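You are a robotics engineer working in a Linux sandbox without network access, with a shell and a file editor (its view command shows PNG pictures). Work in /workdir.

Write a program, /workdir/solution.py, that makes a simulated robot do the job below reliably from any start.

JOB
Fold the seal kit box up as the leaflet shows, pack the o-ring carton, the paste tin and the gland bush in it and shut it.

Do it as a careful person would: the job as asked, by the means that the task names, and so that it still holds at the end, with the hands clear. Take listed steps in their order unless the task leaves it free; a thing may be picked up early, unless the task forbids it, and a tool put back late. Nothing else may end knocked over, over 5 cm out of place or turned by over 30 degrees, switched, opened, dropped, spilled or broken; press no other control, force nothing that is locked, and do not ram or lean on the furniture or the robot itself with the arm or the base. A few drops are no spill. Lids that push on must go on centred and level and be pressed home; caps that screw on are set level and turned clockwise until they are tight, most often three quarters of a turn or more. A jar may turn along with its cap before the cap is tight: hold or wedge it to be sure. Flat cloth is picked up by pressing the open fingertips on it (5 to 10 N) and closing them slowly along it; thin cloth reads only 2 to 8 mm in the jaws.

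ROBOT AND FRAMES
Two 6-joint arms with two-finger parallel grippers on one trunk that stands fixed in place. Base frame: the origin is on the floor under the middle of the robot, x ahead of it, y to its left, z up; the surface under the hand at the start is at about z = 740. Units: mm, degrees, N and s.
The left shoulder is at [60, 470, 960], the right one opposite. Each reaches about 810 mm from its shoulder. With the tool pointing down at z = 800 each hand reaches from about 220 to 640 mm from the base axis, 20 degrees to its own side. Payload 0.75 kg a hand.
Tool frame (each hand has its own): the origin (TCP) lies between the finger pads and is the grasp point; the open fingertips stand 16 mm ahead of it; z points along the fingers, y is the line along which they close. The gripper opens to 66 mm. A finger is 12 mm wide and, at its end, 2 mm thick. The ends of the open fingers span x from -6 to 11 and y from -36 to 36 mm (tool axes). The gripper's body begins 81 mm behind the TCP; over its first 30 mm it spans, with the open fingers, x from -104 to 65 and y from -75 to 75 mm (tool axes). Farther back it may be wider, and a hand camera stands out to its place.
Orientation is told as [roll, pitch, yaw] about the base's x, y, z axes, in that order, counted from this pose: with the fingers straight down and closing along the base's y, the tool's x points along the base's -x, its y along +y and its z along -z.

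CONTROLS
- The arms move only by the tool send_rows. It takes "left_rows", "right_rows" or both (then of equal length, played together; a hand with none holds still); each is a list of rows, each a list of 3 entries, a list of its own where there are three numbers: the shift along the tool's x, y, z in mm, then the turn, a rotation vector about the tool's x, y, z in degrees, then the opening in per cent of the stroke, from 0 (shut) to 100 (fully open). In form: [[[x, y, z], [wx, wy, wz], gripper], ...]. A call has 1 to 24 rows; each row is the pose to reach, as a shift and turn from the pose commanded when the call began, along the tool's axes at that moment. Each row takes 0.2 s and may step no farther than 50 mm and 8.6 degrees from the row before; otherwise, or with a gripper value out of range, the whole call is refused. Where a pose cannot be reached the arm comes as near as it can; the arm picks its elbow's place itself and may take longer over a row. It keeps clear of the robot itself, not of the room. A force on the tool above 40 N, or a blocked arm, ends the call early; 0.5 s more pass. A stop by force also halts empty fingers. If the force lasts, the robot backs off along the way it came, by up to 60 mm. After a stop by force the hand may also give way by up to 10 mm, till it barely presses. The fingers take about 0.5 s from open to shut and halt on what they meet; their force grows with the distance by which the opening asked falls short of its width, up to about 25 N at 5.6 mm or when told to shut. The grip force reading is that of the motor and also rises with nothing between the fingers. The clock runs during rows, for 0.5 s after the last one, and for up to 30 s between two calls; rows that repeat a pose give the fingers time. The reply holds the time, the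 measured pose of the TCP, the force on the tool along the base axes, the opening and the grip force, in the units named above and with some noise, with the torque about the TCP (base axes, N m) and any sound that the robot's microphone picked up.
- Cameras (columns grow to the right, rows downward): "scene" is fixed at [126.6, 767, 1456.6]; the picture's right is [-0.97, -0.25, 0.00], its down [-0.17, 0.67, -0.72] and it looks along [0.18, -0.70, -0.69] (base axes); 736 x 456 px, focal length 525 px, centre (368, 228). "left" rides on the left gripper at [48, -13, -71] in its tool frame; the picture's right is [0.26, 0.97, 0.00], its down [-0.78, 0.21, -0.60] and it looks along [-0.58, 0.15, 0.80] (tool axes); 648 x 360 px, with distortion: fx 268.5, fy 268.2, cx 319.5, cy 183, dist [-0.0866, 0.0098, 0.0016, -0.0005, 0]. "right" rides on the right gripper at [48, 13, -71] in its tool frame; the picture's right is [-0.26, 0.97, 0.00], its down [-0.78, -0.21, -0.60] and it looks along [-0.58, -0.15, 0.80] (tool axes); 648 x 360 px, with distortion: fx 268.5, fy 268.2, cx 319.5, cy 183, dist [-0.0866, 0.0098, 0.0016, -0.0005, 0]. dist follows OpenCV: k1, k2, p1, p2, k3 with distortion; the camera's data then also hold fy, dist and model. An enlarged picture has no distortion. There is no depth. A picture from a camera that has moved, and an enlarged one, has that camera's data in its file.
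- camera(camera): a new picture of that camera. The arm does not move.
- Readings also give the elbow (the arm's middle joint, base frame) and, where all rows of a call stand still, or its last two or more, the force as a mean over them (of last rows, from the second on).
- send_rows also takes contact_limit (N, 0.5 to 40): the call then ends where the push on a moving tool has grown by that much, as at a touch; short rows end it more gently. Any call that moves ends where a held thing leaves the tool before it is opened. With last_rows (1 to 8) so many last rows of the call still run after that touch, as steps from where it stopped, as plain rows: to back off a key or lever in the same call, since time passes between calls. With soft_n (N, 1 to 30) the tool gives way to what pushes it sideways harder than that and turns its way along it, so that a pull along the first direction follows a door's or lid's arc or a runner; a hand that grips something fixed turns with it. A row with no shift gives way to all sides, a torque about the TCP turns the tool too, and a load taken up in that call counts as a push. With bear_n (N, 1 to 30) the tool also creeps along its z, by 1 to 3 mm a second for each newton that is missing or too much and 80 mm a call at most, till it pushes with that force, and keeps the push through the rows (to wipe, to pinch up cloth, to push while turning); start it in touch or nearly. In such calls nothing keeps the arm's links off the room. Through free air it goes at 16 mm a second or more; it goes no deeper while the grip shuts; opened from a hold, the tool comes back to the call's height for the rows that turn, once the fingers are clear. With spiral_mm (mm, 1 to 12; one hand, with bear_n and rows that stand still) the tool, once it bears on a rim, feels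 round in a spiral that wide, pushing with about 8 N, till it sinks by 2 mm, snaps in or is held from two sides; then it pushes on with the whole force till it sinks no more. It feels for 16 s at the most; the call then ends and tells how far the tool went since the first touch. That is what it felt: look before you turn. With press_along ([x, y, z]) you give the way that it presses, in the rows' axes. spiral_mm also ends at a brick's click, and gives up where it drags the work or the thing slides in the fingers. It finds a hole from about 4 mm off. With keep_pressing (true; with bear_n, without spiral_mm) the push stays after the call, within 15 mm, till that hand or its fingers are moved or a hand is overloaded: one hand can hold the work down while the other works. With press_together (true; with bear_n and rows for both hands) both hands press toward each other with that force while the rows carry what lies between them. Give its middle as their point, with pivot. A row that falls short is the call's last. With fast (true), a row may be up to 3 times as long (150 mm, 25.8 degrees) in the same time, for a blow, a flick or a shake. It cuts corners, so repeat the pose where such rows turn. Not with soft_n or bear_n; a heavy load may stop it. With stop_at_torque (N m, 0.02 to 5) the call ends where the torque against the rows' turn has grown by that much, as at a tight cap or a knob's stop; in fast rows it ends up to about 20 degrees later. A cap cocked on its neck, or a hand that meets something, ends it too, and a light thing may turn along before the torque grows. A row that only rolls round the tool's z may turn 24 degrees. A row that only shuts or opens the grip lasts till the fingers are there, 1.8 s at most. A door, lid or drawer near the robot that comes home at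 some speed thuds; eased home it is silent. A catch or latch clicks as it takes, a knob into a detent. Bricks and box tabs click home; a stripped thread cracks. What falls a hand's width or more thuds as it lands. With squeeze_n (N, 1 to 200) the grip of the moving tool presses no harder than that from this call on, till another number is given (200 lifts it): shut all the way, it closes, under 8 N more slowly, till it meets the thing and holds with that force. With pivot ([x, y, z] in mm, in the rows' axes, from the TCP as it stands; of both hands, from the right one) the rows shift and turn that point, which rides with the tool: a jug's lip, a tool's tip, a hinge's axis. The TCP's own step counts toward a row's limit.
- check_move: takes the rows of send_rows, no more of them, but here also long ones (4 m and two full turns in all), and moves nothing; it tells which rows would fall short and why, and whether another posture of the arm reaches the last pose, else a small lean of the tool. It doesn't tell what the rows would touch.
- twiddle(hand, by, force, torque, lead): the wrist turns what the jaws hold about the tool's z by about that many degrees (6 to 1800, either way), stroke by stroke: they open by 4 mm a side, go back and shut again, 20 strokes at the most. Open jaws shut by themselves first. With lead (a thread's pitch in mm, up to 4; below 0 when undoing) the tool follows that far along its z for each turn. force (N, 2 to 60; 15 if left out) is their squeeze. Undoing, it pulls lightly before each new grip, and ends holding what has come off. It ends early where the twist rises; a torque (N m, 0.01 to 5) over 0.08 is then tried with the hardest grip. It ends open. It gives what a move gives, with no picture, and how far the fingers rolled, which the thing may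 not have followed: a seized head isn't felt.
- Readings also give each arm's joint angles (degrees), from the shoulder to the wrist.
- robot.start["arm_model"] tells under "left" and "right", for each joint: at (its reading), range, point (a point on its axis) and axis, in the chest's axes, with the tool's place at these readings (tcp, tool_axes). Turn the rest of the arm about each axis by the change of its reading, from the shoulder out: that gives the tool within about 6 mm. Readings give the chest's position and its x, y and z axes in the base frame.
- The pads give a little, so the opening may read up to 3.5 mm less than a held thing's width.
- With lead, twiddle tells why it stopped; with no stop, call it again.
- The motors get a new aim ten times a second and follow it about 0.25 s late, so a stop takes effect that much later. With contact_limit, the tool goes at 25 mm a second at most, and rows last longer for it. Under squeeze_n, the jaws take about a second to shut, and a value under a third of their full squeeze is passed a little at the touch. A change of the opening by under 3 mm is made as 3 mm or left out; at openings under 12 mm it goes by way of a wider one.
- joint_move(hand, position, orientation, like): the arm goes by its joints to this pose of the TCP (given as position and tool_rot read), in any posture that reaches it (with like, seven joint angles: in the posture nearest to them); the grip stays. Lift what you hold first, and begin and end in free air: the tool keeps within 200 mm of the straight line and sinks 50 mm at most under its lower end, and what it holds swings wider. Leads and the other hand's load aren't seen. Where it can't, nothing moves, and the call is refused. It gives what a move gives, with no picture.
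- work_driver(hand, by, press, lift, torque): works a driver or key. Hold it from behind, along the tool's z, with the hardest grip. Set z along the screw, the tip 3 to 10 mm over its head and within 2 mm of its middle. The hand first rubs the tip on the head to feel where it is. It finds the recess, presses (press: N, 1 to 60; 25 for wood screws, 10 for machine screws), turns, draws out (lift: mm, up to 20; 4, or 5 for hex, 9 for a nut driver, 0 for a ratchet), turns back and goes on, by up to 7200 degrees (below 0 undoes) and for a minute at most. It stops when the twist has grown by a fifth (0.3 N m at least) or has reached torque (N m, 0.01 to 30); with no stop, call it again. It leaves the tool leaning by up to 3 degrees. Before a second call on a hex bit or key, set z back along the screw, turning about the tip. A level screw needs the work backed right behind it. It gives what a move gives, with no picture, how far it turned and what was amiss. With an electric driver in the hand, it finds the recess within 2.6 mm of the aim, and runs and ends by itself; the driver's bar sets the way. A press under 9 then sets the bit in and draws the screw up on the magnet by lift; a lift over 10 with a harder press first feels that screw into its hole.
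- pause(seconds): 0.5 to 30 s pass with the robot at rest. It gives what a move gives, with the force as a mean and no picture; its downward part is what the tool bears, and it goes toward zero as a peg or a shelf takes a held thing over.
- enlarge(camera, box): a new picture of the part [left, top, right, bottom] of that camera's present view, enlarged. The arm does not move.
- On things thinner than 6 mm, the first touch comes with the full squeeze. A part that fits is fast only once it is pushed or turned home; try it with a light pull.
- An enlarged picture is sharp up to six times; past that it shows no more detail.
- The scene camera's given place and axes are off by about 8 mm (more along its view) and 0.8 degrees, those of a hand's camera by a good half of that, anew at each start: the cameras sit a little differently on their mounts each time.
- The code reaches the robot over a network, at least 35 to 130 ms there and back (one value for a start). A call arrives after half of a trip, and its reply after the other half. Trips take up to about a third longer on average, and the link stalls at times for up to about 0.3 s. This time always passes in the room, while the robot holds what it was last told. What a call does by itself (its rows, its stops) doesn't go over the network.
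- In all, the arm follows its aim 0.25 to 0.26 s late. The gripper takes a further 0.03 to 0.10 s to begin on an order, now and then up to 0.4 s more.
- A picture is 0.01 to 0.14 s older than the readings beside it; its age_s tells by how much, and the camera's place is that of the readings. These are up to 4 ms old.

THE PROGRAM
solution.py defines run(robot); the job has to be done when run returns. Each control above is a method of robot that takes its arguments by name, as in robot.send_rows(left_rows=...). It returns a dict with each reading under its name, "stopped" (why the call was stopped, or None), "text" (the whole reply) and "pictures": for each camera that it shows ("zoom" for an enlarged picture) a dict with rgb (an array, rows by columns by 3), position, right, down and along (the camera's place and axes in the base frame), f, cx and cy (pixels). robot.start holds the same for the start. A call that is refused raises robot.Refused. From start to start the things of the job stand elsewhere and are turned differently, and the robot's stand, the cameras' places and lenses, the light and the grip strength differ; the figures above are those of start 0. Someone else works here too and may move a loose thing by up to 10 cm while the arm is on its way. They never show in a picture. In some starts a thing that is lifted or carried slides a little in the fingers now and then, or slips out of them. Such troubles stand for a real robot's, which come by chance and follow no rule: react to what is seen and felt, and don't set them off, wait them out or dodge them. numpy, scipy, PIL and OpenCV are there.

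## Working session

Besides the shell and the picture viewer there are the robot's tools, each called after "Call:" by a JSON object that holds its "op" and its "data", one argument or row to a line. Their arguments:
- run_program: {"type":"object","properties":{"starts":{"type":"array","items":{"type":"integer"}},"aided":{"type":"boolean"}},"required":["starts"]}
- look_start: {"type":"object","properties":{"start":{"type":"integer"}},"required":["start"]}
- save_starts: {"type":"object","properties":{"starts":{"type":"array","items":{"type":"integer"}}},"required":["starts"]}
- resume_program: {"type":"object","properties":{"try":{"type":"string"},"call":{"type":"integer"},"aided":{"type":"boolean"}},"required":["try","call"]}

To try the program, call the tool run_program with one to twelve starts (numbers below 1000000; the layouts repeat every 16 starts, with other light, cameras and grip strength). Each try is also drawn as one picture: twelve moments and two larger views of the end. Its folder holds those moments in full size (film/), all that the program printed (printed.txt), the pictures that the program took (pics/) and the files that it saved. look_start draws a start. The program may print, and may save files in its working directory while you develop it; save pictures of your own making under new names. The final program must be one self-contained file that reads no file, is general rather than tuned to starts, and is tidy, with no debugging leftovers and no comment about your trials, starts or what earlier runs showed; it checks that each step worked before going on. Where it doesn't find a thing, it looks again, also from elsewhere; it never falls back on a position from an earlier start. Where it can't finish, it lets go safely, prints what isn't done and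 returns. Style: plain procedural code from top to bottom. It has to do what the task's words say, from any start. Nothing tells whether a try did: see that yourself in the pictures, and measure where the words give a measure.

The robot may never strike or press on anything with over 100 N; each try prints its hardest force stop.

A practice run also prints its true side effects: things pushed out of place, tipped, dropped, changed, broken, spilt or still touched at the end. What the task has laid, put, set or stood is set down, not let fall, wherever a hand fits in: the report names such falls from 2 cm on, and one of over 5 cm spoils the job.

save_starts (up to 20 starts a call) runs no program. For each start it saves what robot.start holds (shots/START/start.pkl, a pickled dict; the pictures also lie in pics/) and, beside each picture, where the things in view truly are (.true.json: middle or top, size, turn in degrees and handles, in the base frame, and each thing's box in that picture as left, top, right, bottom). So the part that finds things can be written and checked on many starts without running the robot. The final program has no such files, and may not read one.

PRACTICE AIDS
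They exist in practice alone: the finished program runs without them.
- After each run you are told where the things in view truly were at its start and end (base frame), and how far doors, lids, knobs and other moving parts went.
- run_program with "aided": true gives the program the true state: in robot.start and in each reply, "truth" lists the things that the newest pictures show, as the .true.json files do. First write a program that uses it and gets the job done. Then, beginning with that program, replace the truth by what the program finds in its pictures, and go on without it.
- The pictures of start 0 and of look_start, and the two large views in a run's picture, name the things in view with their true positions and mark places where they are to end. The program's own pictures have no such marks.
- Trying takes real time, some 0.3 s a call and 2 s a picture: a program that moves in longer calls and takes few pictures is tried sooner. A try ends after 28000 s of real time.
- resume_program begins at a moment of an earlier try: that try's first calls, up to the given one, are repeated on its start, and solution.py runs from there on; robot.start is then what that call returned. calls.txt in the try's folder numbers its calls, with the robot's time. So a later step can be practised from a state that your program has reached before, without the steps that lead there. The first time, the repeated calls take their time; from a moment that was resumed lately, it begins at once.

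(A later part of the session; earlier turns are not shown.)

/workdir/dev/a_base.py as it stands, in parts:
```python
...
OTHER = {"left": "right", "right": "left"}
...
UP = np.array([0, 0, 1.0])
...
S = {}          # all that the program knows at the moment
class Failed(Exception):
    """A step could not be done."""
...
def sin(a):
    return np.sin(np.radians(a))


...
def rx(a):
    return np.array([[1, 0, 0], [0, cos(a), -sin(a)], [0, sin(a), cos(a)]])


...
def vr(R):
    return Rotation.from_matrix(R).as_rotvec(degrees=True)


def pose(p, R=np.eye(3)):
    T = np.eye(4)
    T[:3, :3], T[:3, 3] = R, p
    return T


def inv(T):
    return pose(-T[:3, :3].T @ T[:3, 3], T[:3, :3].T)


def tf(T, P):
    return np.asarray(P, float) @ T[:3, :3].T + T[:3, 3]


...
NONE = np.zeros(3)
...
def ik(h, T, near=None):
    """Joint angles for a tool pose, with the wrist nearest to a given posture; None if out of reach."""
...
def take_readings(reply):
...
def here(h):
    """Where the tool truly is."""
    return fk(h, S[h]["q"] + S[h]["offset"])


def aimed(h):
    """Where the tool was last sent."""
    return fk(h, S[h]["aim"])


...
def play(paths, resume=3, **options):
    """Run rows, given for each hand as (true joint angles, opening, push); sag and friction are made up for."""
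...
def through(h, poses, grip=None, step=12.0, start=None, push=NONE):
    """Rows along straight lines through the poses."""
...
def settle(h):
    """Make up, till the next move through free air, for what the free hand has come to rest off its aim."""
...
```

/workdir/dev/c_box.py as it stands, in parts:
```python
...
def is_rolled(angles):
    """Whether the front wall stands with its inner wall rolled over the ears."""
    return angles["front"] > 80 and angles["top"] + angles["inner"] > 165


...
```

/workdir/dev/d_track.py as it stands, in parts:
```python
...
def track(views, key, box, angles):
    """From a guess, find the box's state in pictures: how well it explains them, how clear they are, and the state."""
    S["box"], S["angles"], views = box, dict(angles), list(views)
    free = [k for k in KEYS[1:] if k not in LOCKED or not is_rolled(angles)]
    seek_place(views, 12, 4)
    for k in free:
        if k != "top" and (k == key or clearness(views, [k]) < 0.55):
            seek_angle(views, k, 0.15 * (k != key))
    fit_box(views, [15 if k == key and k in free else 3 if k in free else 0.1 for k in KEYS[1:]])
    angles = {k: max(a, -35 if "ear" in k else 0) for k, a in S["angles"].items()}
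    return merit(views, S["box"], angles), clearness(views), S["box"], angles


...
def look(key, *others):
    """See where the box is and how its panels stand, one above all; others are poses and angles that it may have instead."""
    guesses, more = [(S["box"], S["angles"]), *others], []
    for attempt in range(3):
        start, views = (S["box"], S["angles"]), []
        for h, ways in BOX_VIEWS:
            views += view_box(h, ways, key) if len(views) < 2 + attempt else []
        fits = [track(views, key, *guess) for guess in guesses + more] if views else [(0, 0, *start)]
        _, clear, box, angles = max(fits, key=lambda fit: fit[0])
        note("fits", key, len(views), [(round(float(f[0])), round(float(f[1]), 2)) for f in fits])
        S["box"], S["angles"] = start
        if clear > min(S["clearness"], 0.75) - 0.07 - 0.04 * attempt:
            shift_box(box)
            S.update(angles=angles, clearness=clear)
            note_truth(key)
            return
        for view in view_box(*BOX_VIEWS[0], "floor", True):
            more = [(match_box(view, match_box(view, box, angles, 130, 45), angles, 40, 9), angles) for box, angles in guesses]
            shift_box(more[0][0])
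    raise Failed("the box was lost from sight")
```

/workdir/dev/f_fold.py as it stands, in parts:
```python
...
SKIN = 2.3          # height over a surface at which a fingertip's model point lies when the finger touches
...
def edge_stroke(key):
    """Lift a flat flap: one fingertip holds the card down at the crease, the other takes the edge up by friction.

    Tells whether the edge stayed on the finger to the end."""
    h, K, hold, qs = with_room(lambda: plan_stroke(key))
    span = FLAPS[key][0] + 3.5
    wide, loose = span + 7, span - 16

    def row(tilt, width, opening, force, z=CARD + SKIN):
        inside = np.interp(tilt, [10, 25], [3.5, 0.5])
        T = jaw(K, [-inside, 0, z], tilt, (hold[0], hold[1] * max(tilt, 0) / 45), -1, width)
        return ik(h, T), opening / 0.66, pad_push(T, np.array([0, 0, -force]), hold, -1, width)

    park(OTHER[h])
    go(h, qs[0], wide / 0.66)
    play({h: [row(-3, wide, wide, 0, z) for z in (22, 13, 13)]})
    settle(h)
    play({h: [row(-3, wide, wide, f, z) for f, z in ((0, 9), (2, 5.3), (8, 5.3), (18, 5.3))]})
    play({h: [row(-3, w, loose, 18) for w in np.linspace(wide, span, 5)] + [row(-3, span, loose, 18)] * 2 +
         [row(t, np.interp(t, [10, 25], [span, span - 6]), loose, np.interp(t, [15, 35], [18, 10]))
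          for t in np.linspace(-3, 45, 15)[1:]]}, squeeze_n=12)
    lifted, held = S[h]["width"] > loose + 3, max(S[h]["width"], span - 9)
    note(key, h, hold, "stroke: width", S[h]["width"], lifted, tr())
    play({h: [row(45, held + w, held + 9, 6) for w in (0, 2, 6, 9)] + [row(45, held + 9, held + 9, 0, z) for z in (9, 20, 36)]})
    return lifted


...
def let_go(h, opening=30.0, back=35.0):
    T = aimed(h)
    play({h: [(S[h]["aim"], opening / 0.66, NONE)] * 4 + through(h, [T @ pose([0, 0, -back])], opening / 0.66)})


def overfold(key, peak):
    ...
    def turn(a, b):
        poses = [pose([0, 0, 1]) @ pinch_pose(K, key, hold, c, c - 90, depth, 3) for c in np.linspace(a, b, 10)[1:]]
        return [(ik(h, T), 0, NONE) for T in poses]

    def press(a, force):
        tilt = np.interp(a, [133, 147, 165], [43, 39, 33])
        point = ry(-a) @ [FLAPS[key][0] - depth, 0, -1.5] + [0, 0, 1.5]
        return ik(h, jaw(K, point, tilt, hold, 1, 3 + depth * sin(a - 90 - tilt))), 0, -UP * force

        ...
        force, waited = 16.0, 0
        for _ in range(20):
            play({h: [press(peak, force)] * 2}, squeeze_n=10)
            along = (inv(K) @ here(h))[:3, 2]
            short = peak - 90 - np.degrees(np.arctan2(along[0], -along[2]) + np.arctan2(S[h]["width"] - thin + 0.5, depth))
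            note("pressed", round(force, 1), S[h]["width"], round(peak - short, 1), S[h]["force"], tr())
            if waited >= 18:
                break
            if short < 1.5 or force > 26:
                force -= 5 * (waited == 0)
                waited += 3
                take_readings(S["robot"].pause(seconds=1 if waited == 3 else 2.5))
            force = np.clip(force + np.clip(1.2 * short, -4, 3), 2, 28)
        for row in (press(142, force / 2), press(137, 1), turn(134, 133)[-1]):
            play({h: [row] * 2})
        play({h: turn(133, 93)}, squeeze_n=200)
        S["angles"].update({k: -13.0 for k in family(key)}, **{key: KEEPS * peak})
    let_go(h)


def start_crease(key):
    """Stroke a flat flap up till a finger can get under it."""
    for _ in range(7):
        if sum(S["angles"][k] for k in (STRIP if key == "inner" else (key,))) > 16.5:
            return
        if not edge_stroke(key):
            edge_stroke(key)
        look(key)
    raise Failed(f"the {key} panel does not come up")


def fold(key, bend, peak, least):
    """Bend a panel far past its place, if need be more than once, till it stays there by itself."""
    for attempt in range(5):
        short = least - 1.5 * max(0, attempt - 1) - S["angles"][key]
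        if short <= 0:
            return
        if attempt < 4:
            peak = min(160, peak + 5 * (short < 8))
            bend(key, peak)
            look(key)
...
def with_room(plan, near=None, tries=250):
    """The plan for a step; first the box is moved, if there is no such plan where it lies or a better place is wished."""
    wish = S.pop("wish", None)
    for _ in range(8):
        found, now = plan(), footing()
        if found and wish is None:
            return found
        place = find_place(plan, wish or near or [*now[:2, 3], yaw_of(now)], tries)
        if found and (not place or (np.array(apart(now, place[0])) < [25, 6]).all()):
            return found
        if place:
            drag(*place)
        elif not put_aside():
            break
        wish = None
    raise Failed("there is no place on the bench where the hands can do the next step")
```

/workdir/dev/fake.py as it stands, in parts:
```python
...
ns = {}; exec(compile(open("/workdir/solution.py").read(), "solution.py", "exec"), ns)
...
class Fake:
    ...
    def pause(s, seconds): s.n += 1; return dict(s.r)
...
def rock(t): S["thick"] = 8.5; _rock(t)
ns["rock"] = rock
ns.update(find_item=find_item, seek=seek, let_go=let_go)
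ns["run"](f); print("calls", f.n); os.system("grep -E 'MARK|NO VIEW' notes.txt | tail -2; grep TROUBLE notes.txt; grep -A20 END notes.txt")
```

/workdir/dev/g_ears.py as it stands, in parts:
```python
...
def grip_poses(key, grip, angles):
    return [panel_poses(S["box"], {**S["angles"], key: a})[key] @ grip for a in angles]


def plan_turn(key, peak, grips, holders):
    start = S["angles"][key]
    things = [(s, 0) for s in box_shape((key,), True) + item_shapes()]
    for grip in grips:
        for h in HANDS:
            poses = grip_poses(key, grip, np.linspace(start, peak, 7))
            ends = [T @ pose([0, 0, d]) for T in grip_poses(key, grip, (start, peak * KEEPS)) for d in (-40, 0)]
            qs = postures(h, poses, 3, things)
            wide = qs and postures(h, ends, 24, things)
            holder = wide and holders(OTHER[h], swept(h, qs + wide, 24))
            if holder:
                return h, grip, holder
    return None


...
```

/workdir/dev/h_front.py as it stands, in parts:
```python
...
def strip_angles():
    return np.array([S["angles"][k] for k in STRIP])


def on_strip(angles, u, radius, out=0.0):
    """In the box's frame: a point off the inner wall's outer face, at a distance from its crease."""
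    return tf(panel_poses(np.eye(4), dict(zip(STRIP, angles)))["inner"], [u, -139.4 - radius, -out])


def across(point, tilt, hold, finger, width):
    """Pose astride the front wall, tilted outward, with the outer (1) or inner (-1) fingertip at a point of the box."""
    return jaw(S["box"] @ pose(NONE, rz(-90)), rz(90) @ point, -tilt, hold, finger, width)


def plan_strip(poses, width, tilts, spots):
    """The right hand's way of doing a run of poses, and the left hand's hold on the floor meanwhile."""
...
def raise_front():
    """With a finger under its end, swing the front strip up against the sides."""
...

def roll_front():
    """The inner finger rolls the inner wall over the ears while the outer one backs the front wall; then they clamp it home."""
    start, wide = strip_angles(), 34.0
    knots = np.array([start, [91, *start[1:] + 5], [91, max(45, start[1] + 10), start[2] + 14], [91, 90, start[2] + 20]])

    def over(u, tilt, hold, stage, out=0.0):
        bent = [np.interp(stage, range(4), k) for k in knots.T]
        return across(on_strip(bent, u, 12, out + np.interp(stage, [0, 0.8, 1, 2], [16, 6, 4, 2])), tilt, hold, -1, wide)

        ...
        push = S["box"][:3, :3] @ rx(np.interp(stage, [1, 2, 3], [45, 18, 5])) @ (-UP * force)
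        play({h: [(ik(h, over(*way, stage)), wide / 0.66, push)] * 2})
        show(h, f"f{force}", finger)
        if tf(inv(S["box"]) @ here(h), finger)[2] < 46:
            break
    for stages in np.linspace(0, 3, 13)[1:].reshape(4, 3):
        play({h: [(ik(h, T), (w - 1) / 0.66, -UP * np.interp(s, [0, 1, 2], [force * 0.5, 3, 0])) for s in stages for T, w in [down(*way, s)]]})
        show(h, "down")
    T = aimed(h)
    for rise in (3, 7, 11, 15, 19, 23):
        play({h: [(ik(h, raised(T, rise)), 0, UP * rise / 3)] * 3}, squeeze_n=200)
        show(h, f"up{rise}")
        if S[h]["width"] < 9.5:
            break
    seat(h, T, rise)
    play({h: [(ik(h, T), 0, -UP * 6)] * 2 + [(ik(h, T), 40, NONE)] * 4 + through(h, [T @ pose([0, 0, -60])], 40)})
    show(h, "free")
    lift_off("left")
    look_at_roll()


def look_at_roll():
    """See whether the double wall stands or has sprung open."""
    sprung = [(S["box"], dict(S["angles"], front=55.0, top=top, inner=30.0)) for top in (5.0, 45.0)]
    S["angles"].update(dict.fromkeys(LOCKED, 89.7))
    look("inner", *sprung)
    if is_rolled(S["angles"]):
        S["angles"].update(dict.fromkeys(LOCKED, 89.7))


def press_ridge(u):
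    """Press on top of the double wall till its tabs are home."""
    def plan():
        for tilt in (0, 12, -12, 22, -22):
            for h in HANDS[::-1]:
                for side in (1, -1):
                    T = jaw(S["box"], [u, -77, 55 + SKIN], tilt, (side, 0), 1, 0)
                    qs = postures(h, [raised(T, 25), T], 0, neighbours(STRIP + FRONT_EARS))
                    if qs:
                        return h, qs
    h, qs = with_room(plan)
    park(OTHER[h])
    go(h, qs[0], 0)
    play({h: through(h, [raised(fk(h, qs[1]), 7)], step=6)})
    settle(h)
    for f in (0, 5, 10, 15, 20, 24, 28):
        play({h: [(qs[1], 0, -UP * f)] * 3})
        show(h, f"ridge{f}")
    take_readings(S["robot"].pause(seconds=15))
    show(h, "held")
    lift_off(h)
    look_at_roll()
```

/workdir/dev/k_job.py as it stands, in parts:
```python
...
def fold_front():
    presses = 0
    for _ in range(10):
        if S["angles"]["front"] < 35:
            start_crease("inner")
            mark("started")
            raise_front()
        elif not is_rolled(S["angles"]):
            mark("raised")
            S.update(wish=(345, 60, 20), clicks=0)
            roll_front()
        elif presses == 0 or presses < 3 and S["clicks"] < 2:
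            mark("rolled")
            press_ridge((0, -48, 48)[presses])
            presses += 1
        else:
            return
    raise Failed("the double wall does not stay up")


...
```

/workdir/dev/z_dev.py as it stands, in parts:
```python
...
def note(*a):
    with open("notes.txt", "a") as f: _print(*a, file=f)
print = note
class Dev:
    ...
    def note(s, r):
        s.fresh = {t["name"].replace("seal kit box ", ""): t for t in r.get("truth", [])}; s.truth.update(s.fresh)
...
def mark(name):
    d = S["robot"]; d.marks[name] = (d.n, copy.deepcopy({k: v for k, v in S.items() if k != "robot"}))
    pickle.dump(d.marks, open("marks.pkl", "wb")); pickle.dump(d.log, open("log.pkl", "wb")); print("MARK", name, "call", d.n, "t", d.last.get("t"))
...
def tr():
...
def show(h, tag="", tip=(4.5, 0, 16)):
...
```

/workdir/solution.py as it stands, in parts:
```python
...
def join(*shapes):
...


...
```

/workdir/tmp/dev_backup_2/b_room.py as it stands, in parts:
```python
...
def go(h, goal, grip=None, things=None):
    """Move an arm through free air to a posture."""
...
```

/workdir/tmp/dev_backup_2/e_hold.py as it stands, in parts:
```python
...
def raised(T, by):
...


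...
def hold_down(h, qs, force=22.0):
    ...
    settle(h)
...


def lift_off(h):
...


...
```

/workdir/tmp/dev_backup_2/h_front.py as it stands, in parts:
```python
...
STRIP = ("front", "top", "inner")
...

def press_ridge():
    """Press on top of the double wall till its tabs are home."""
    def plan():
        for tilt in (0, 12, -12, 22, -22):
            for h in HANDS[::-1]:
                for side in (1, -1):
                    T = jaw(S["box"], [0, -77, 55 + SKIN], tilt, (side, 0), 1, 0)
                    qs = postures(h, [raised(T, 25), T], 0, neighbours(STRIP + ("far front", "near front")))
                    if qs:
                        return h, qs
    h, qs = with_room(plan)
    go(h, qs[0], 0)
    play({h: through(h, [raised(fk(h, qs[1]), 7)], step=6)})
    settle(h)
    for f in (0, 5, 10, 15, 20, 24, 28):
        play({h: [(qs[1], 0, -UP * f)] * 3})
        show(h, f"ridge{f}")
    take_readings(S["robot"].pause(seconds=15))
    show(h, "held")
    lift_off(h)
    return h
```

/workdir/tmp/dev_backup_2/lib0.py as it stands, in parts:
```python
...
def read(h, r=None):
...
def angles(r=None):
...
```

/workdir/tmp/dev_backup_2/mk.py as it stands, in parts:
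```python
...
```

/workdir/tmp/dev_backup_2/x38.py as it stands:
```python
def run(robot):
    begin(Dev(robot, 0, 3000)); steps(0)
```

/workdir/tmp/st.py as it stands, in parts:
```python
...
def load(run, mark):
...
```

```bash
cd /workdir; python3 - <<'EOF'
import re
def sub(f, a, b, n=1):
    s = open(f).read(); assert s.count(a) >= 1, (f, a); assert n != 1 or s.count(a) == 1, (f, a, s.count(a)); open(f, "w").write(s.replace(a, b))
# 1 seat
sub("dev/h_front.py", '''    T = aimed(h)
    for rise in (3, 7, 11, 15, 19, 23):
        play({h: [(ik(h, raised(T, rise)), 0, UP * rise / 3)] * 3}, squeeze_n=200)
        show(h, f"up{rise}")
        if S[h]["width"] < 9.5:
            break
    seat(h, T, rise)
    play({h: [(ik(h, T), 0, -UP * 6)] * 2 + [(ik(h, T), 40, NONE)] * 4 + through(h, [T @ pose([0, 0, -60])], 40)})
    show(h, "free")
    lift_off("left")
    look_at_roll()
''', '''    seat(h)


def seat(h):
    """Clamp the double wall, lifting till its tabs clear the floor; then hold it lightly and push it down till they click."""
    T = aimed(h)
    for rise in (3, 7, 11, 15, 19, 23):
        play({h: [(ik(h, raised(T, rise)), 0, UP * rise / 3)] * 3}, squeeze_n=200)
        show(h, f"up{rise}")
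        if S[h]["width"] < 9.5:
            break
    T = pose(here(h)[:3, 3], T[:3, :3])
    play({h: [(ik(h, T), 0, NONE)] * 5}, squeeze_n=10)
    for force in (6, 10, 14, 17, 20, 23, 26, 29):
        if S["clicks"] >= 2 or not play({h: [(ik(h, T), 0, -UP * force)] * 3}):
            break
        show(h, f"seat{force}")
    play({h: [(ik(h, T), 0, -UP * 4)] * 2})
    let_go(h, 27, 60)
    lift_off(OTHER[h])
    look_at_roll()


def seat_again():
    """Take the standing double wall anew and seat it."""
    def poses(u, tilt, hold):
        middle, inward = (across(np.array([u, v, 15]), tilt, hold, 1, 30) for v in (-91, -82))
        return [raised(middle, 55), middle, inward]
    *way, holder = with_room(lambda: plan_strip(poses, 30, (0,), (0,)))
    h = "right"
    hold_down("left", holder, 28)
    go(h, ik(h, poses(*way)[0]), 30 / 0.66)
    settle(h)
    play({h: through(h, poses(*way)[1:], step=6)})
    seat(h)
''')
sub("dev/k_job.py", '''    presses = 0
    for _ in range(10):
        if S["angles"]["front"] < 35:
            start_crease("inner")
            mark("started")
            raise_front()
        elif not is_rolled(S["angles"]):
            mark("raised")
            S.update(wish=(345, 60, 20), clicks=0)
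            roll_front()
        elif presses == 0 or presses < 3 and S["clicks"] < 2:
            mark("rolled")
            press_ridge((0, -48, 48)[presses])
            presses += 1
        else:
            return
    raise Failed("the double wall does not stay up")
''', '''    for _ in range(7):
        if S["angles"]["front"] < 35:
            start_crease("inner")
            mark("started")
            raise_front()
        elif not is_rolled(S["angles"]):
            mark("raised")
            S.update(wish=(345, 60, 20), clicks=0)
            roll_front()
        elif S["clicks"] < 2:
            mark("rolled")
            seat_again()
        else:
            press_ridge()
            if is_rolled(S["angles"]):
                return
    raise Failed("the double wall's tabs do not click home")
''')
sub("dev/h_front.py", '''def press_ridge(u):
    """Press on top of the double wall till its tabs are home."""''', '''def press_ridge():
    """Press on top of the double wall till it is square."""''')
sub("dev/h_front.py", "[u, -77, 55 + SKIN]", "[0, -77, 55 + SKIN]")
# 2 look
sub("dev/d_track.py", '''    angles = {k: max(a, -35 if "ear" in k else 0) for k, a in S["angles"].items()}
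''', '''    angles = {k: 0.0 if a < 6 and angles[k] == 0 and k != key else max(a, -35 if "ear" in k else 0) for k, a in S["angles"].items()}
''')
sub("dev/d_track.py", '''if clear > min(S["clearness"], 0.75) - 0.07 - 0.04 * attempt:''', '''if clear > np.clip(S["clearness"] - 0.07, 0.63, 0.68) - 0.02 * attempt:''')
# 3 overfold
sub("dev/f_fold.py", '''            if short < 1.5 or force > 26:
                force -= 5 * (waited == 0)
                waited += 3
                take_readings(S["robot"].pause(seconds=1 if waited == 3 else 2.5))
            force = np.clip(force + np.clip(1.2 * short, -4, 3), 2, 28)
''', '''            if waited:
                force += np.clip(2 * (short - 0.5), -8, 0.5)
            else:
                force += -5 if short < 1.5 or force > 26 else min(1.2 * short, 3)
            if waited or short < 1.5 or force > 26:
                waited += 3
                take_readings(S["robot"].pause(seconds=1 if waited == 3 else 2.5))
            force = np.clip(force, 2, 28)
''')
sub("dev/g_ears.py", '''def plan_turn(key, peak, grips, holders):
    start = S["angles"][key]
''', '''def plan_turn(key, peak, grips, holders):
    start = max(S["angles"][key], -20)
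''')
sub("dev/g_ears.py", '''    start = S["angles"][key]
    T = grip_poses(key, grip, [start])[0]
    go(h, ik(h, T @ pose([0, 0, -40])), 24 / 0.66)
''', '''    start = max(S["angles"][key], -20)
    T = grip_poses(key, grip, [start])[0]
    go(h, ik(h, T @ pose([0, 0, -40])), (24 + 1.3 * (start - S["angles"][key])) / 0.66)
''')
# 4 strokes
sub("dev/f_fold.py", '''    for _ in range(7):
        if sum(S["angles"][k] for k in (STRIP if key == "inner" else (key,))) > 16.5:
            return
        if not edge_stroke(key):
            edge_stroke(key)
''', '''    for _ in range(8):
        angle = sum(S["angles"][k] for k in (STRIP if key == "inner" else (key,)))
        if angle > 16.5:
            return
        if not edge_stroke(key) and angle < 6 and key != "inner":
            edge_stroke(key)
''')
sub("dev/f_fold.py", '''    play({h: [row(-3, w, loose, 18) for w in np.linspace(wide, span, 5)] + [row(-3, span, loose, 18)] * 2 +
         [row(t,''', '''    play({h: [row(-3, w, loose, 18) for w in np.linspace(wide, span, 5)] + [row(-3, span, loose, 18)] * 2}, squeeze_n=12)
    note("caught", S[h]["width"], "of", span, tr(), "hand", vr((inv(aimed(h)) @ here(h))[:3, :3]), (inv(K) @ here(h))[:3, 3] - (inv(K) @ aimed(h))[:3, 3])
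    play({h: [row(t,''')
EOF
sed -n '/^def overfold/,/^def start_crease/p' dev/f_fold.py
```

```text
def overfold(key, peak):
    """Turn a flap over in the fingers, press it on down till its crease sets, and ease it back."""
    start_crease(key)
    h, K, hold, angle, depth = pinch(key, with_room(lambda: plan_pinch(key, 133)))
    thin = S[h]["width"]

    def turn(a, b):
        poses = [pose([0, 0, 1]) @ pinch_pose(K, key, hold, c, c - 90, depth, 3) for c in np.linspace(a, b, 10)[1:]]
        return [(ik(h, T), 0, NONE) for T in poses]

    def press(a, force):
        tilt = np.interp(a, [133, 147, 165], [43, 39, 33])
        point = ry(-a) @ [FLAPS[key][0] - depth, 0, -1.5] + [0, 0, 1.5]
        return ik(h, jaw(K, point, tilt, hold, 1, 3 + depth * sin(a - 90 - tilt))), 0, -UP * force

    if 0.8 < thin < 9:
        play({h: turn(angle, 133) + [press(135, 5), press(136, 10)]})
        force, waited = 16.0, 0
        for _ in range(20):
            play({h: [press(peak, force)] * 2}, squeeze_n=10)
            along = (inv(K) @ here(h))[:3, 2]
            short = peak - 90 - np.degrees(np.arctan2(along[0], -along[2]) + np.arctan2(S[h]["width"] - thin + 0.5, depth))
            note("pressed", round(force, 1), S[h]["width"], round(peak - short, 1), S[h]["force"], tr())
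            if waited >= 18:
                break
            if waited:
                force += np.clip(2 * (short - 0.5), -8, 0.5)
            else:
                force += -5 if short < 1.5 or force > 26 else min(1.2 * short, 3)
            if waited or short < 1.5 or force > 26:
                waited += 3
                take_readings(S["robot"].pause(seconds=1 if waited == 3 else 2.5))
            force = np.clip(force, 2, 28)
        for row in (press(142, force / 2), press(137, 1), turn(134, 133)[-1]):
            play({h: [row] * 2})
        play({h: turn(133, 93)}, squeeze_n=200)
        S["angles"].update({k: -13.0 for k in family(key)}, **{key: KEEPS * peak})
    let_go(h)


def start_crease(key):
```

```bash
cd /workdir; python3 - <<'EOF'
s = open("dev/f_fold.py").read()
a = s.index("    if 0.8 < thin < 9:\n"); b = s.index("        for row in (press(142")
s = s[:a] + '''    def short_at(force):
        play({h: [press(peak, force)] * 2}, squeeze_n=10)
        along = (inv(K) @ here(h))[:3, 2]
        short = peak - 90 - np.degrees(np.arctan2(along[0], -along[2]) + np.arctan2(S[h]["width"] - thin + 0.5, depth))
        note("pressed", round(force, 1), S[h]["width"], round(peak - short, 1), S[h]["force"], tr())
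        return short

    if 0.8 < thin < 9:
        play({h: turn(angle, 133) + [press(135, 5), press(136, 10)]})
        force = next((f for f in (16, 19, 22, 25) if short_at(f) < 1.5), 27) - 5
        for seconds in (1, 2.5, 2.5, 2.5, 2.5, 2.5):
            take_readings(S["robot"].pause(seconds=seconds))
            force = max(2, force + np.clip(2 * short_at(force) - 1, -8, 0.5))
''' + s[b:]
open("dev/f_fold.py", "w").write(s)
open("dev/mk.py", "w").write('''"""mk.py exp.py [run_dir mark]: builds solution.py from the parts, with an optional saved state; mk.py final: without dev lines."""
import sys, glob, pickle, base64, re
src = "".join(open(f).read() for f in sorted(glob.glob("/workdir/dev/[a-y]_*.py")))
if sys.argv[1] == "final":
    src = "".join(l for l in src.splitlines(True) if not re.match(r"\\s*(note|note_truth|show|mark)\\(", l))
else:
    src += open("/workdir/dev/z_dev.py").read()
    if len(sys.argv) > 2:
        m = pickle.load(open(glob.glob(f"/workdir/runs/{sys.argv[2]}*/marks.pkl")[0], "rb"))[sys.argv[3]]
        src += f"STATE = {base64.b64encode(pickle.dumps(m))!r}\\n"; print("resume call", m[0])
    src += open(sys.argv[1]).read()
compile(src, "solution.py", "exec")
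open("/workdir/solution.py", "w").write(src)
''')
s = open("dev/fake.py").read()
s = s.replace('''ns["rock"] = rock
''', '''ns["rock"] = rock
_seat = ns["seat"]
def seat(h):
    S["fake"] = S.get("fake", 0) + 1; S["clicks"] += 2 * (S["fake"] > 1); _seat(h)
ns["seat"] = seat
''')
open("dev/fake.py", "w").write(s)
EOF
python3 dev/mk.py dev/x38.py && timeout 300 python3 dev/fake.py 12; timeout 300 python3 dev/fake.py 7
```

```text
MARK pack_all call 524 t 0.0
MARK shut_box call 555 t 0.0
DONE
calls 556
MARK rolled call 302 t 0.0
MARK end call 308 t 0.0
TROUBLE there is no place on the bench where the hands can do the next step
TROUBLE there is no place on the bench where the hands can do the next step
TROUBLE there is no place on the bench where the hands can do the next step
END there is no place on the bench where the hands can do the next step
MARK end call 308 t 0.0
NOT DONE fold_front there is no place on the bench where the hands can do the next step
calls 308
```

```bash
cd /workdir; python3 - <<'EOF'
s = open("dev/h_front.py").read()
a = s.index("def roll_front():"); b = s.index("def look_at_roll():")
s = s[:a] + '''def astride(u, tilt, hold, stage):
    """Pose and opening of the hand as it sinks over the double wall, from stage 0 to 3."""
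    width, height, share = (np.interp(stage, range(4), k) for k in ([30, 27, 27, 24], [45, 38, 26, 15], [1, 0.8, 0.3, 0]))
    return across(np.array([u, np.interp(stage, [0, 1], [-90, -81]), height - width * sin(tilt * share)]), tilt * share, hold, 1, width), width


def start_roll(poses):
    """Hold the floor down and bring the right hand to the first of some poses; tell its way of doing them."""
    *way, holder = with_room(lambda: plan_strip(lambda *way: poses(*way) + [astride(*way, s)[0] for s in range(4)], 34, (24,), (0,)))
    hold_down("left", holder, 28)
    go("right", ik("right", poses(*way)[0]), 34 / 0.66)
    settle("right")
    return way


def roll_front():
    """The inner finger rolls the inner wall over the ears while the outer one backs the front wall."""
    h, start = "right", strip_angles()
    knots = np.array([start, [91, *start[1:] + 5], [91, max(45, start[1] + 10), start[2] + 14], [91, 90, start[2] + 20]])

    def over(u, tilt, hold, stage, out=0.0):
        bent = [np.interp(stage, range(4), k) for k in knots.T]
        return across(on_strip(bent, u, 12, out + np.interp(stage, [0, 0.8, 1, 2], [16, 6, 4, 2])), tilt, hold, -1, 34)

    way = start_roll(lambda *way: [raised(over(*way, 0, 12), 45)] + [over(*way, s) for s in range(4)])
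    play({h: through(h, [over(*way, 0, 12)] + [over(*way, s) for s in np.linspace(0, 1, 8)], step=8)})
    finger = [4.5, -way[2][0] * 17, 16]
    show(h, "over", finger)
    for stage, force in zip((1.2, 1.5, 1.8, 2.1, 2.4, 2.7, 3, 3, 3, 3), (6, 9, 11, 12, 13, 14, 16, 19, 22, 25)):
        push = S["box"][:3, :3] @ rx(np.interp(stage, [1, 2, 3], [45, 18, 5])) @ (-UP * force)
        play({h: [(ik(h, over(*way, stage)), 34 / 0.66, push)] * 2})
        show(h, f"f{force}", finger)
        if tf(inv(S["box"]) @ here(h), finger)[2] < 46:
            break
    seat(h, way, force / 2)


def seat_again():
    way = start_roll(lambda *way: [raised(astride(*way, 0)[0], 35)])
    play({"right": through("right", [astride(*way, 0)[0]], step=6)})
    seat("right", way, 0)


def seat(h, way, push):
    """Clamp the double wall, lifting till its tabs clear the floor; then hold it lightly and push it down till they click."""
    for stages in np.linspace(0, 3, 13)[1:].reshape(4, 3):
        play({h: [(ik(h, T), (w - 1) / 0.66, -UP * np.interp(s, [0, 1, 2], [push, 3, 0])) for s in stages for T, w in [astride(*way, s)]]})
        show(h, "down")
    T = aimed(h)
    for rise in (3, 7, 11, 15, 19, 23):
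        play({h: [(ik(h, raised(T, rise)), 0, UP * rise / 3)] * 3}, squeeze_n=200)
        show(h, f"up{rise}")
        if S[h]["width"] < 9.5:
            break
    T = pose(here(h)[:3, 3], T[:3, :3])
    play({h: [(ik(h, T), 0, NONE)] * 5}, squeeze_n=10)
    for force in (6, 10, 14, 17, 20, 23, 26, 29):
        if S["clicks"] >= 2 or not play({h: [(ik(h, T), 0, -UP * force)] * 3}):
            break
        show(h, f"seat{force}")
    play({h: [(ik(h, T), 0, -UP * 4)] * 2})
    let_go(h, 27, 60)
    lift_off(OTHER[h])
    look_at_roll()


''' + s[b:]
open("dev/h_front.py", "w").write(s)
s = open("dev/fake.py").read()
s = s.replace("def seat(h):", "def seat(*a):").replace("_seat(h)", "_seat(*a)")
open("dev/fake.py", "w").write(s)
EOF
python3 dev/mk.py dev/x38.py && timeout 300 python3 dev/fake.py 12; timeout 300 python3 dev/fake.py 7
```

```text
MARK pack_all call 531 t 0.0
MARK shut_box call 562 t 0.0
DONE
calls 563
MARK pack_all call 571 t 0.0
MARK shut_box call 602 t 0.0
DONE
calls 603
```

Call:
{"op": "run_program", "data": {
  "starts": [100,105,103,98],
  "aided": true
}}

```text
start 100: the program ran to its end; ended at 935 s after 405 calls; force stops 1, the hardest at 46 N; side effects: none; picture: runs/064_start100/film.png
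truly, at the start (base frame, mm): seal kit box middle [290.0, 115.0, 741.0], turned 13.0 degrees; o-ring carton middle [437.0, -105.0, 750.0], turned -169.0 degrees; seal kit box inside top [289.0, 117.0, 743.0], turned 13.0 degrees; paste tin middle [241.0, -223.0, 749.0], turned 2.0 degrees; gland bush middle [380.0, -261.0, 750.0], turned 134.0 degrees; jack ram middle [382.0, -357.0, 820.0], turned -90.0 degrees; seal kit box right side middle [399.0, 141.0, 741.0], turned to 0.0 degrees (shut 90.0, open 0.0); seal kit box front wall middle [315.0, 11.0, 741.0], turned to -0.0 degrees (shut 90.0, open 0.0); oil tank middle [462.0, -367.0, 808.0], turned -90.0 degrees; seal kit box right front ear middle [424.0, 37.0, 741.0], turned to -0.0 degrees (shut 90.0, open 0.0); seal kit box wall top middle [321.0, -17.0, 741.0], turned to -0.0 degrees (shut 90.0, open 0.0); seal kit box back wall middle [265.0, 219.0, 741.0], turned to -0.0 degrees (shut 90.0, open 0.0); seal kit box inner wall middle [328.0, -45.0, 741.0], turned to -0.0 degrees (shut 90.0, open 0.0); seal kit box right back ear middle [374.0, 245.0, 741.0], turned to 0.0 degrees (shut 90.0, open 0.0); seal kit box left front ear middle [206.0, -16.0, 741.0], turned to -0.0 degrees (shut 90.0, open 0.0); wiper ring middle [294.0, -359.0, 769.0], turned -90.0 degrees
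truly, at the end (base frame, mm): seal kit box middle [504.0, 166.0, 742.0], turned 5.0 degrees; o-ring carton middle [315.0, -188.0, 750.0], turned 110.0 degrees; seal kit box inside top [504.0, 168.0, 743.0], turned 5.0 degrees; paste tin middle [241.0, -223.0, 749.0], turned 2.0 degrees; gland bush middle [380.0, -261.0, 750.0], turned 134.0 degrees; jack ram middle [382.0, -357.0, 820.0], turned -90.0 degrees; oil tank middle [462.0, -367.0, 808.0], turned -90.0 degrees; wiper ring middle [294.0, -359.0, 769.0], turned -90.0 degrees; ram cylinder middle [466.0, -457.0, 805.0], turned -90.0 degrees; top nut middle [374.0, -449.0, 771.0], turned -90.0 degrees; tank o-ring middle [282.0, -454.0, 769.0], turned -90.0 degrees; jack parts board middle [374.0, -409.0, 755.0], turned -90.0 degrees; seal kit box left lid wing middle [385.0, 370.0, 742.0], turned to 0.3 degrees (shut 90.0, open 0.0); seal kit box left back ear middle [385.0, 264.0, 750.0], turned to 1.0 degrees (shut 90.0, open 0.0); seal kit box lid middle [487.0, 375.0, 741.0], turned to 0.0 degrees (shut 90.0, open 0.0); seal kit box lid flap middle [479.0, 472.0, 741.0], turned to -0.0 degrees (shut 90.0, open 0.0)
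truly, parts that move: seal kit box right side turns from 90 (shut) to 0 (open) degrees: 0 at the start, 0 to 151.3 on the way, 87 at the end; seal kit box front wall turns from 90 (shut) to 0 (open) degrees: -0 at the start, -0 to 0.6 on the way, 0.1 at the end; seal kit box right front ear turns from 90 (shut) to 0 (open) degrees: -0 at the start, -39.9 to 1.6 on the way, 0.6 at the end; seal kit box wall top turns from 90 (shut) to 0 (open) degrees: -0 at the start, -0 to -0 on the way, -0 at the end; seal kit box back wall turns from 90 (shut) to 0 (open) degrees: -0 at the start, -0.6 to -0 on the way, -0 at the end; seal kit box inner wall turns from 90 (shut) to 0 (open) degrees: -0 at the start, -0 to -0 on the way, -0 at the end; seal kit box right back ear turns from 90 (shut) to 0 (open) degrees: 0 at the start, -40.3 to 0 on the way, -15.3 at the end; seal kit box left front ear turns from 90 (shut) to 0 (open) degrees: -0 at the start, -0 to 0.6 on the way, 0.6 at the end
NOT DONE fold_sides there is no place on the bench where the hands can do the next step

start 105: the program ran to its end; ended at 1700 s after 700 calls; force stops 3, the hardest at 46 N; side effects: none; picture: runs/064_start105/film.png
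truly, at the start (base frame, mm): seal kit box middle [432.0, 154.0, 741.0], turned -6.0 degrees; o-ring carton middle [434.0, -125.0, 750.0], turned 94.0 degrees; seal kit box inside top [433.0, 155.0, 743.0], turned -6.0 degrees; paste tin middle [294.0, -25.0, 749.0], turned 124.0 degrees; gland bush middle [618.0, -99.0, 750.0], turned -25.0 degrees; jack ram middle [432.0, -257.0, 820.0], turned -90.0 degrees; seal kit box left side middle [321.0, 166.0, 741.0], turned to 0.0 degrees (shut 90.0, open 0.0); seal kit box left back ear middle [333.0, 272.0, 741.0], turned to 0.0 degrees (shut 90.0, open 0.0); seal kit box back wall middle [444.0, 260.0, 741.0], turned to -0.0 degrees (shut 90.0, open 0.0); wiper ring middle [344.0, -259.0, 769.0], turned -90.0 degrees; seal kit box left front ear middle [310.0, 59.0, 741.0], turned to -0.0 degrees (shut 90.0, open 0.0); seal kit box front wall middle [421.0, 47.0, 741.0], turned to -0.0 degrees (shut 90.0, open 0.0); oil tank middle [512.0, -267.0, 808.0], turned -90.0 degrees; seal kit box left lid wing middle [354.0, 376.0, 741.0], turned to 0.0 degrees (shut 90.0, open 0.0); seal kit box lid middle [455.0, 362.0, 741.0], turned to 0.0 degrees (shut 90.0, open 0.0); seal kit box wall top middle [418.0, 18.0, 741.0], turned to -0.0 degrees (shut 90.0, open 0.0)
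truly, at the end (base frame, mm): seal kit box middle [347.0, 48.0, 742.0], turned 7.0 degrees; o-ring carton middle [370.0, 58.0, 753.0], turned -124.0 degrees; seal kit box inside top [347.0, 50.0, 743.0], turned 7.0 degrees; paste tin middle [320.0, 19.0, 753.0], turned 61.0 degrees; gland bush middle [320.0, 67.0, 753.0], turned 80.0 degrees; seal kit box lid flap middle [337.0, 130.0, 934.0], turned to 82.4 degrees (shut 90.0, open 0.0); jack ram middle [432.0, -257.0, 820.0], turned -90.0 degrees; tank o-ring middle [332.0, -354.0, 769.0], turned -90.0 degrees; seal kit box lid middle [333.0, 156.0, 857.0], turned to 44.8 degrees (shut 90.0, open 0.0); top nut middle [424.0, -349.0, 771.0], turned -90.0 degrees; wiper ring middle [344.0, -259.0, 769.0], turned -90.0 degrees; ram cylinder middle [516.0, -357.0, 805.0], turned -90.0 degrees; seal kit box right lid wing middle [417.0, 147.0, 859.0], turned to 89.3 degrees (shut 90.0, open 0.0); oil tank middle [512.0, -267.0, 808.0], turned -90.0 degrees; jack parts board middle [424.0, -309.0, 755.0], turned -90.0 degrees; seal kit box left lid wing middle [253.0, 126.0, 859.0], turned to 86.1 degrees (shut 90.0, open 0.0)
truly, parts that move: seal kit box left side turns from 90 (shut) to 0 (open) degrees: 0 at the start, 0 to 148.3 on the way, 89.8 at the end; seal kit box left back ear turns from 90 (shut) to 0 (open) degrees: 0 at the start, -28.1 to 147.6 on the way, 88.3 at the end; seal kit box back wall turns from 90 (shut) to 0 (open) degrees: -0 at the start, -1.1 to 90.8 on the way, 49.6 at the end; seal kit box left front ear turns from 90 (shut) to 0 (open) degrees: -0 at the start, -27.9 to 147.9 on the way, 89.6 at the end; seal kit box front wall turns from 90 (shut) to 0 (open) degrees: -0 at the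 start, -0.8 to 90.6 on the way, 89.5 at the end; seal kit box left lid wing turns from 90 (shut) to 0 (open) degrees: 0 at the start, 0 to 151 on the way, 86.1 at the end; seal kit box lid turns from 90 (shut) to 0 (open) degrees: 0 at the start, -2.1 to 77.6 on the way, 44.8 at the end; seal kit box wall top turns from 90 (shut) to 0 (open) degrees: -0 at the start, -0.3 to 95 on the way, 94.9 at the end
DONE

start 103: the program ran to its end; ended at 1815 s after 780 calls; force stops 0; side effects: none; picture: runs/064_start103/film.png
truly, at the start (base frame, mm): seal kit box middle [370.0, 236.0, 741.0], turned -4.0 degrees; o-ring carton middle [361.0, -25.0, 750.0], turned 69.0 degrees; seal kit box inside top [370.0, 238.0, 743.0], turned -4.0 degrees; paste tin middle [570.0, -27.0, 749.0], turned -74.0 degrees; gland bush middle [451.0, -92.0, 750.0], turned -108.0 degrees; seal kit box front wall middle [363.0, 129.0, 741.0], turned to -0.0 degrees (shut 90.0, open 0.0); seal kit box left side middle [258.0, 244.0, 741.0], turned to -0.0 degrees (shut 90.0, open 0.0); seal kit box wall top middle [361.0, 101.0, 741.0], turned to -0.0 degrees (shut 90.0, open 0.0); seal kit box back wall middle [377.0, 343.0, 741.0], turned to -0.0 degrees (shut 90.0, open 0.0); seal kit box right side middle [482.0, 229.0, 741.0], turned to 0.0 degrees (shut 90.0, open 0.0); seal kit box left front ear middle [251.0, 137.0, 741.0], turned to -0.0 degrees (shut 90.0, open 0.0); seal kit box inner wall middle [359.0, 72.0, 741.0], turned to -0.0 degrees (shut 90.0, open 0.0); seal kit box right front ear middle [475.0, 122.0, 741.0], turned to -0.0 degrees (shut 90.0, open 0.0); seal kit box left back ear middle [266.0, 350.0, 741.0], turned to 0.0 degrees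 (shut 90.0, open 0.0); seal kit box right back ear middle [489.0, 336.0, 741.0], turned to 0.0 degrees (shut 90.0, open 0.0); seal kit box lid middle [384.0, 445.0, 741.0], turned to 0.0 degrees (shut 90.0, open 0.0)
truly, at the end (base frame, mm): seal kit box middle [344.0, 115.0, 741.0], turned 10.0 degrees; o-ring carton middle [371.0, 139.0, 753.0], turned -169.0 degrees; seal kit box inside top [344.0, 117.0, 743.0], turned 10.0 degrees; paste tin middle [311.0, 103.0, 752.0], turned -62.0 degrees; gland bush middle [375.0, 83.0, 753.0], turned -124.0 degrees; seal kit box lid flap middle [301.0, 346.0, 881.0], turned to 82.5 degrees (shut 90.0, open 0.0); seal kit box right lid wing middle [393.0, 302.0, 836.0], turned to 90.7 degrees (shut 90.0, open 0.0); seal kit box lid middle [311.0, 296.0, 818.0], turned to -0.8 degrees (shut 90.0, open 0.0); seal kit box left lid wing middle [231.0, 272.0, 836.0], turned to 88.4 degrees (shut 90.0, open 0.0); tank o-ring middle [382.0, -304.0, 769.0], turned -90.0 degrees; jack ram middle [482.0, -207.0, 820.0], turned -90.0 degrees; top nut middle [474.0, -299.0, 771.0], turned -90.0 degrees; wiper ring middle [394.0, -209.0, 769.0], turned -90.0 degrees; seal kit box right back ear middle [387.0, 204.0, 767.0], turned to 87.5 degrees (shut 90.0, open 0.0); seal kit box back wall middle [326.0, 215.0, 757.0], turned to 37.1 degrees (shut 90.0, open 0.0); ram cylinder middle [566.0, -307.0, 805.0], turned -90.0 degrees
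truly, parts that move: seal kit box front wall turns from 90 (shut) to 0 (open) degrees: -0 at the start, -2.7 to 90.6 on the way, 89.4 at the end; seal kit box left side turns from 90 (shut) to 0 (open) degrees: -0 at the start, -0 to 149.1 on the way, 89 at the end; seal kit box wall top turns from 90 (shut) to 0 (open) degrees: -0 at the start, -0.8 to 97.5 on the way, 88.3 at the end; seal kit box back wall turns from 90 (shut) to 0 (open) degrees: -0 at the start, -1.3 to 90.9 on the way, 37.1 at the end; seal kit box right side turns from 90 (shut) to 0 (open) degrees: 0 at the start, 0 to 159.7 on the way, 89.9 at the end; seal kit box left front ear turns from 90 (shut) to 0 (open) degrees: -0 at the start, -30.2 to 148 on the way, 89.6 at the end; seal kit box inner wall turns from 90 (shut) to 0 (open) degrees: -0 at the start, -0 to 108.6 on the way, 90.9 at the end; seal kit box right front ear turns from 90 (shut) to 0 (open) degrees: -0 at the start, -69.2 to 147.5 on the way, 89.6 at the end
NOT DONE pack_all the gland bush was not found

start 98: the program ran to its end; ended at 2078 s after 742 calls; force stops 2, the hardest at 45 N; side effects: none; picture: runs/064_start98/film.png
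truly, at the start (base frame, mm): seal kit box middle [367.0, 116.0, 741.0], turned 32.0 degrees; o-ring carton middle [477.0, -101.0, 750.0], turned -79.0 degrees; seal kit box inside top [366.0, 118.0, 743.0], turned 32.0 degrees; paste tin middle [578.0, -107.0, 749.0], turned -140.0 degrees; gland bush middle [300.0, -82.0, 750.0], turned -5.0 degrees; jack ram middle [432.0, -207.0, 820.0], turned -90.0 degrees; wiper ring middle [344.0, -209.0, 769.0], turned -90.0 degrees; oil tank middle [512.0, -217.0, 808.0], turned -90.0 degrees; top nut middle [424.0, -299.0, 771.0], turned -90.0 degrees; tank o-ring middle [332.0, -304.0, 769.0], turned -90.0 degrees; jack parts board middle [424.0, -259.0, 755.0], turned -90.0 degrees; ram cylinder middle [516.0, -307.0, 805.0], turned -90.0 degrees; seal kit box left front ear middle [329.0, -34.0, 741.0], turned to -0.0 degrees (shut 90.0, open 0.0); seal kit box left side middle [272.0, 57.0, 741.0], turned to 0.0 degrees (shut 90.0, open 0.0); seal kit box left back ear middle [215.0, 147.0, 741.0], turned to 0.0 degrees (shut 90.0, open 0.0); seal kit box inner wall middle [454.0, -23.0, 741.0], turned to -0.0 degrees (shut 90.0, open 0.0)
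truly, at the end (base frame, mm): seal kit box middle [338.0, 125.0, 742.0], turned 21.0 degrees; o-ring carton middle [477.0, -101.0, 750.0], turned -79.0 degrees; seal kit box inside top [337.0, 126.0, 743.0], turned 21.0 degrees; paste tin middle [578.0, -107.0, 749.0], turned -140.0 degrees; gland bush middle [299.0, -83.0, 750.0], turned -4.0 degrees; tank o-ring middle [332.0, -304.0, 769.0], turned -90.0 degrees; jack ram middle [432.0, -207.0, 820.0], turned -90.0 degrees; top nut middle [424.0, -299.0, 771.0], turned -90.0 degrees; ram cylinder middle [516.0, -307.0, 805.0], turned -90.0 degrees; seal kit box right lid wing middle [355.0, 360.0, 742.0], turned to 0.3 degrees (shut 90.0, open 0.0); wiper ring middle [344.0, -209.0, 769.0], turned -90.0 degrees; seal kit box right back ear middle [362.0, 220.0, 766.0], turned to 87.6 degrees (shut 90.0, open 0.0); seal kit box lid middle [261.0, 320.0, 742.0], turned to -0.0 degrees (shut 90.0, open 0.0); jack parts board middle [424.0, -259.0, 755.0], turned -90.0 degrees; oil tank middle [512.0, -217.0, 808.0], turned -90.0 degrees; seal kit box lid flap middle [225.0, 410.0, 742.0], turned to 0.0 degrees (shut 90.0, open 0.0)
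truly, parts that move: seal kit box left front ear turns from 90 (shut) to 0 (open) degrees: -0 at the start, -66.5 to 148 on the way, 88.3 at the end; seal kit box left side turns from 90 (shut) to 0 (open) degrees: 0 at the start, 0 to 159 on the way, 91.3 at the end; seal kit box left back ear turns from 90 (shut) to 0 (open) degrees: 0 at the start, -66.9 to 148.8 on the way, 88.4 at the end; seal kit box inner wall turns from 90 (shut) to 0 (open) degrees: -0 at the start, -0.1 to 67.1 on the way, 37 at the end; seal kit box back wall turns from 90 (shut) to 0 (open) degrees: -0 at the start, -1.3 to 1.8 on the way, 0 at the end; seal kit box right side turns from 90 (shut) to 0 (open) degrees: -0 at the start, -0 to 152.5 on the way, 91.2 at the end; seal kit box front wall turns from 90 (shut) to 0 (open) degrees: -0 at the start, -2.5 to 90.6 on the way, 27.8 at the end; seal kit box right back ear turns from 90 (shut) to 0 (open) degrees: 0 at the start, -46 to 147.6 on the way, 87.6 at the end
NOT DONE fold_front the double wall's tabs do not click home
```

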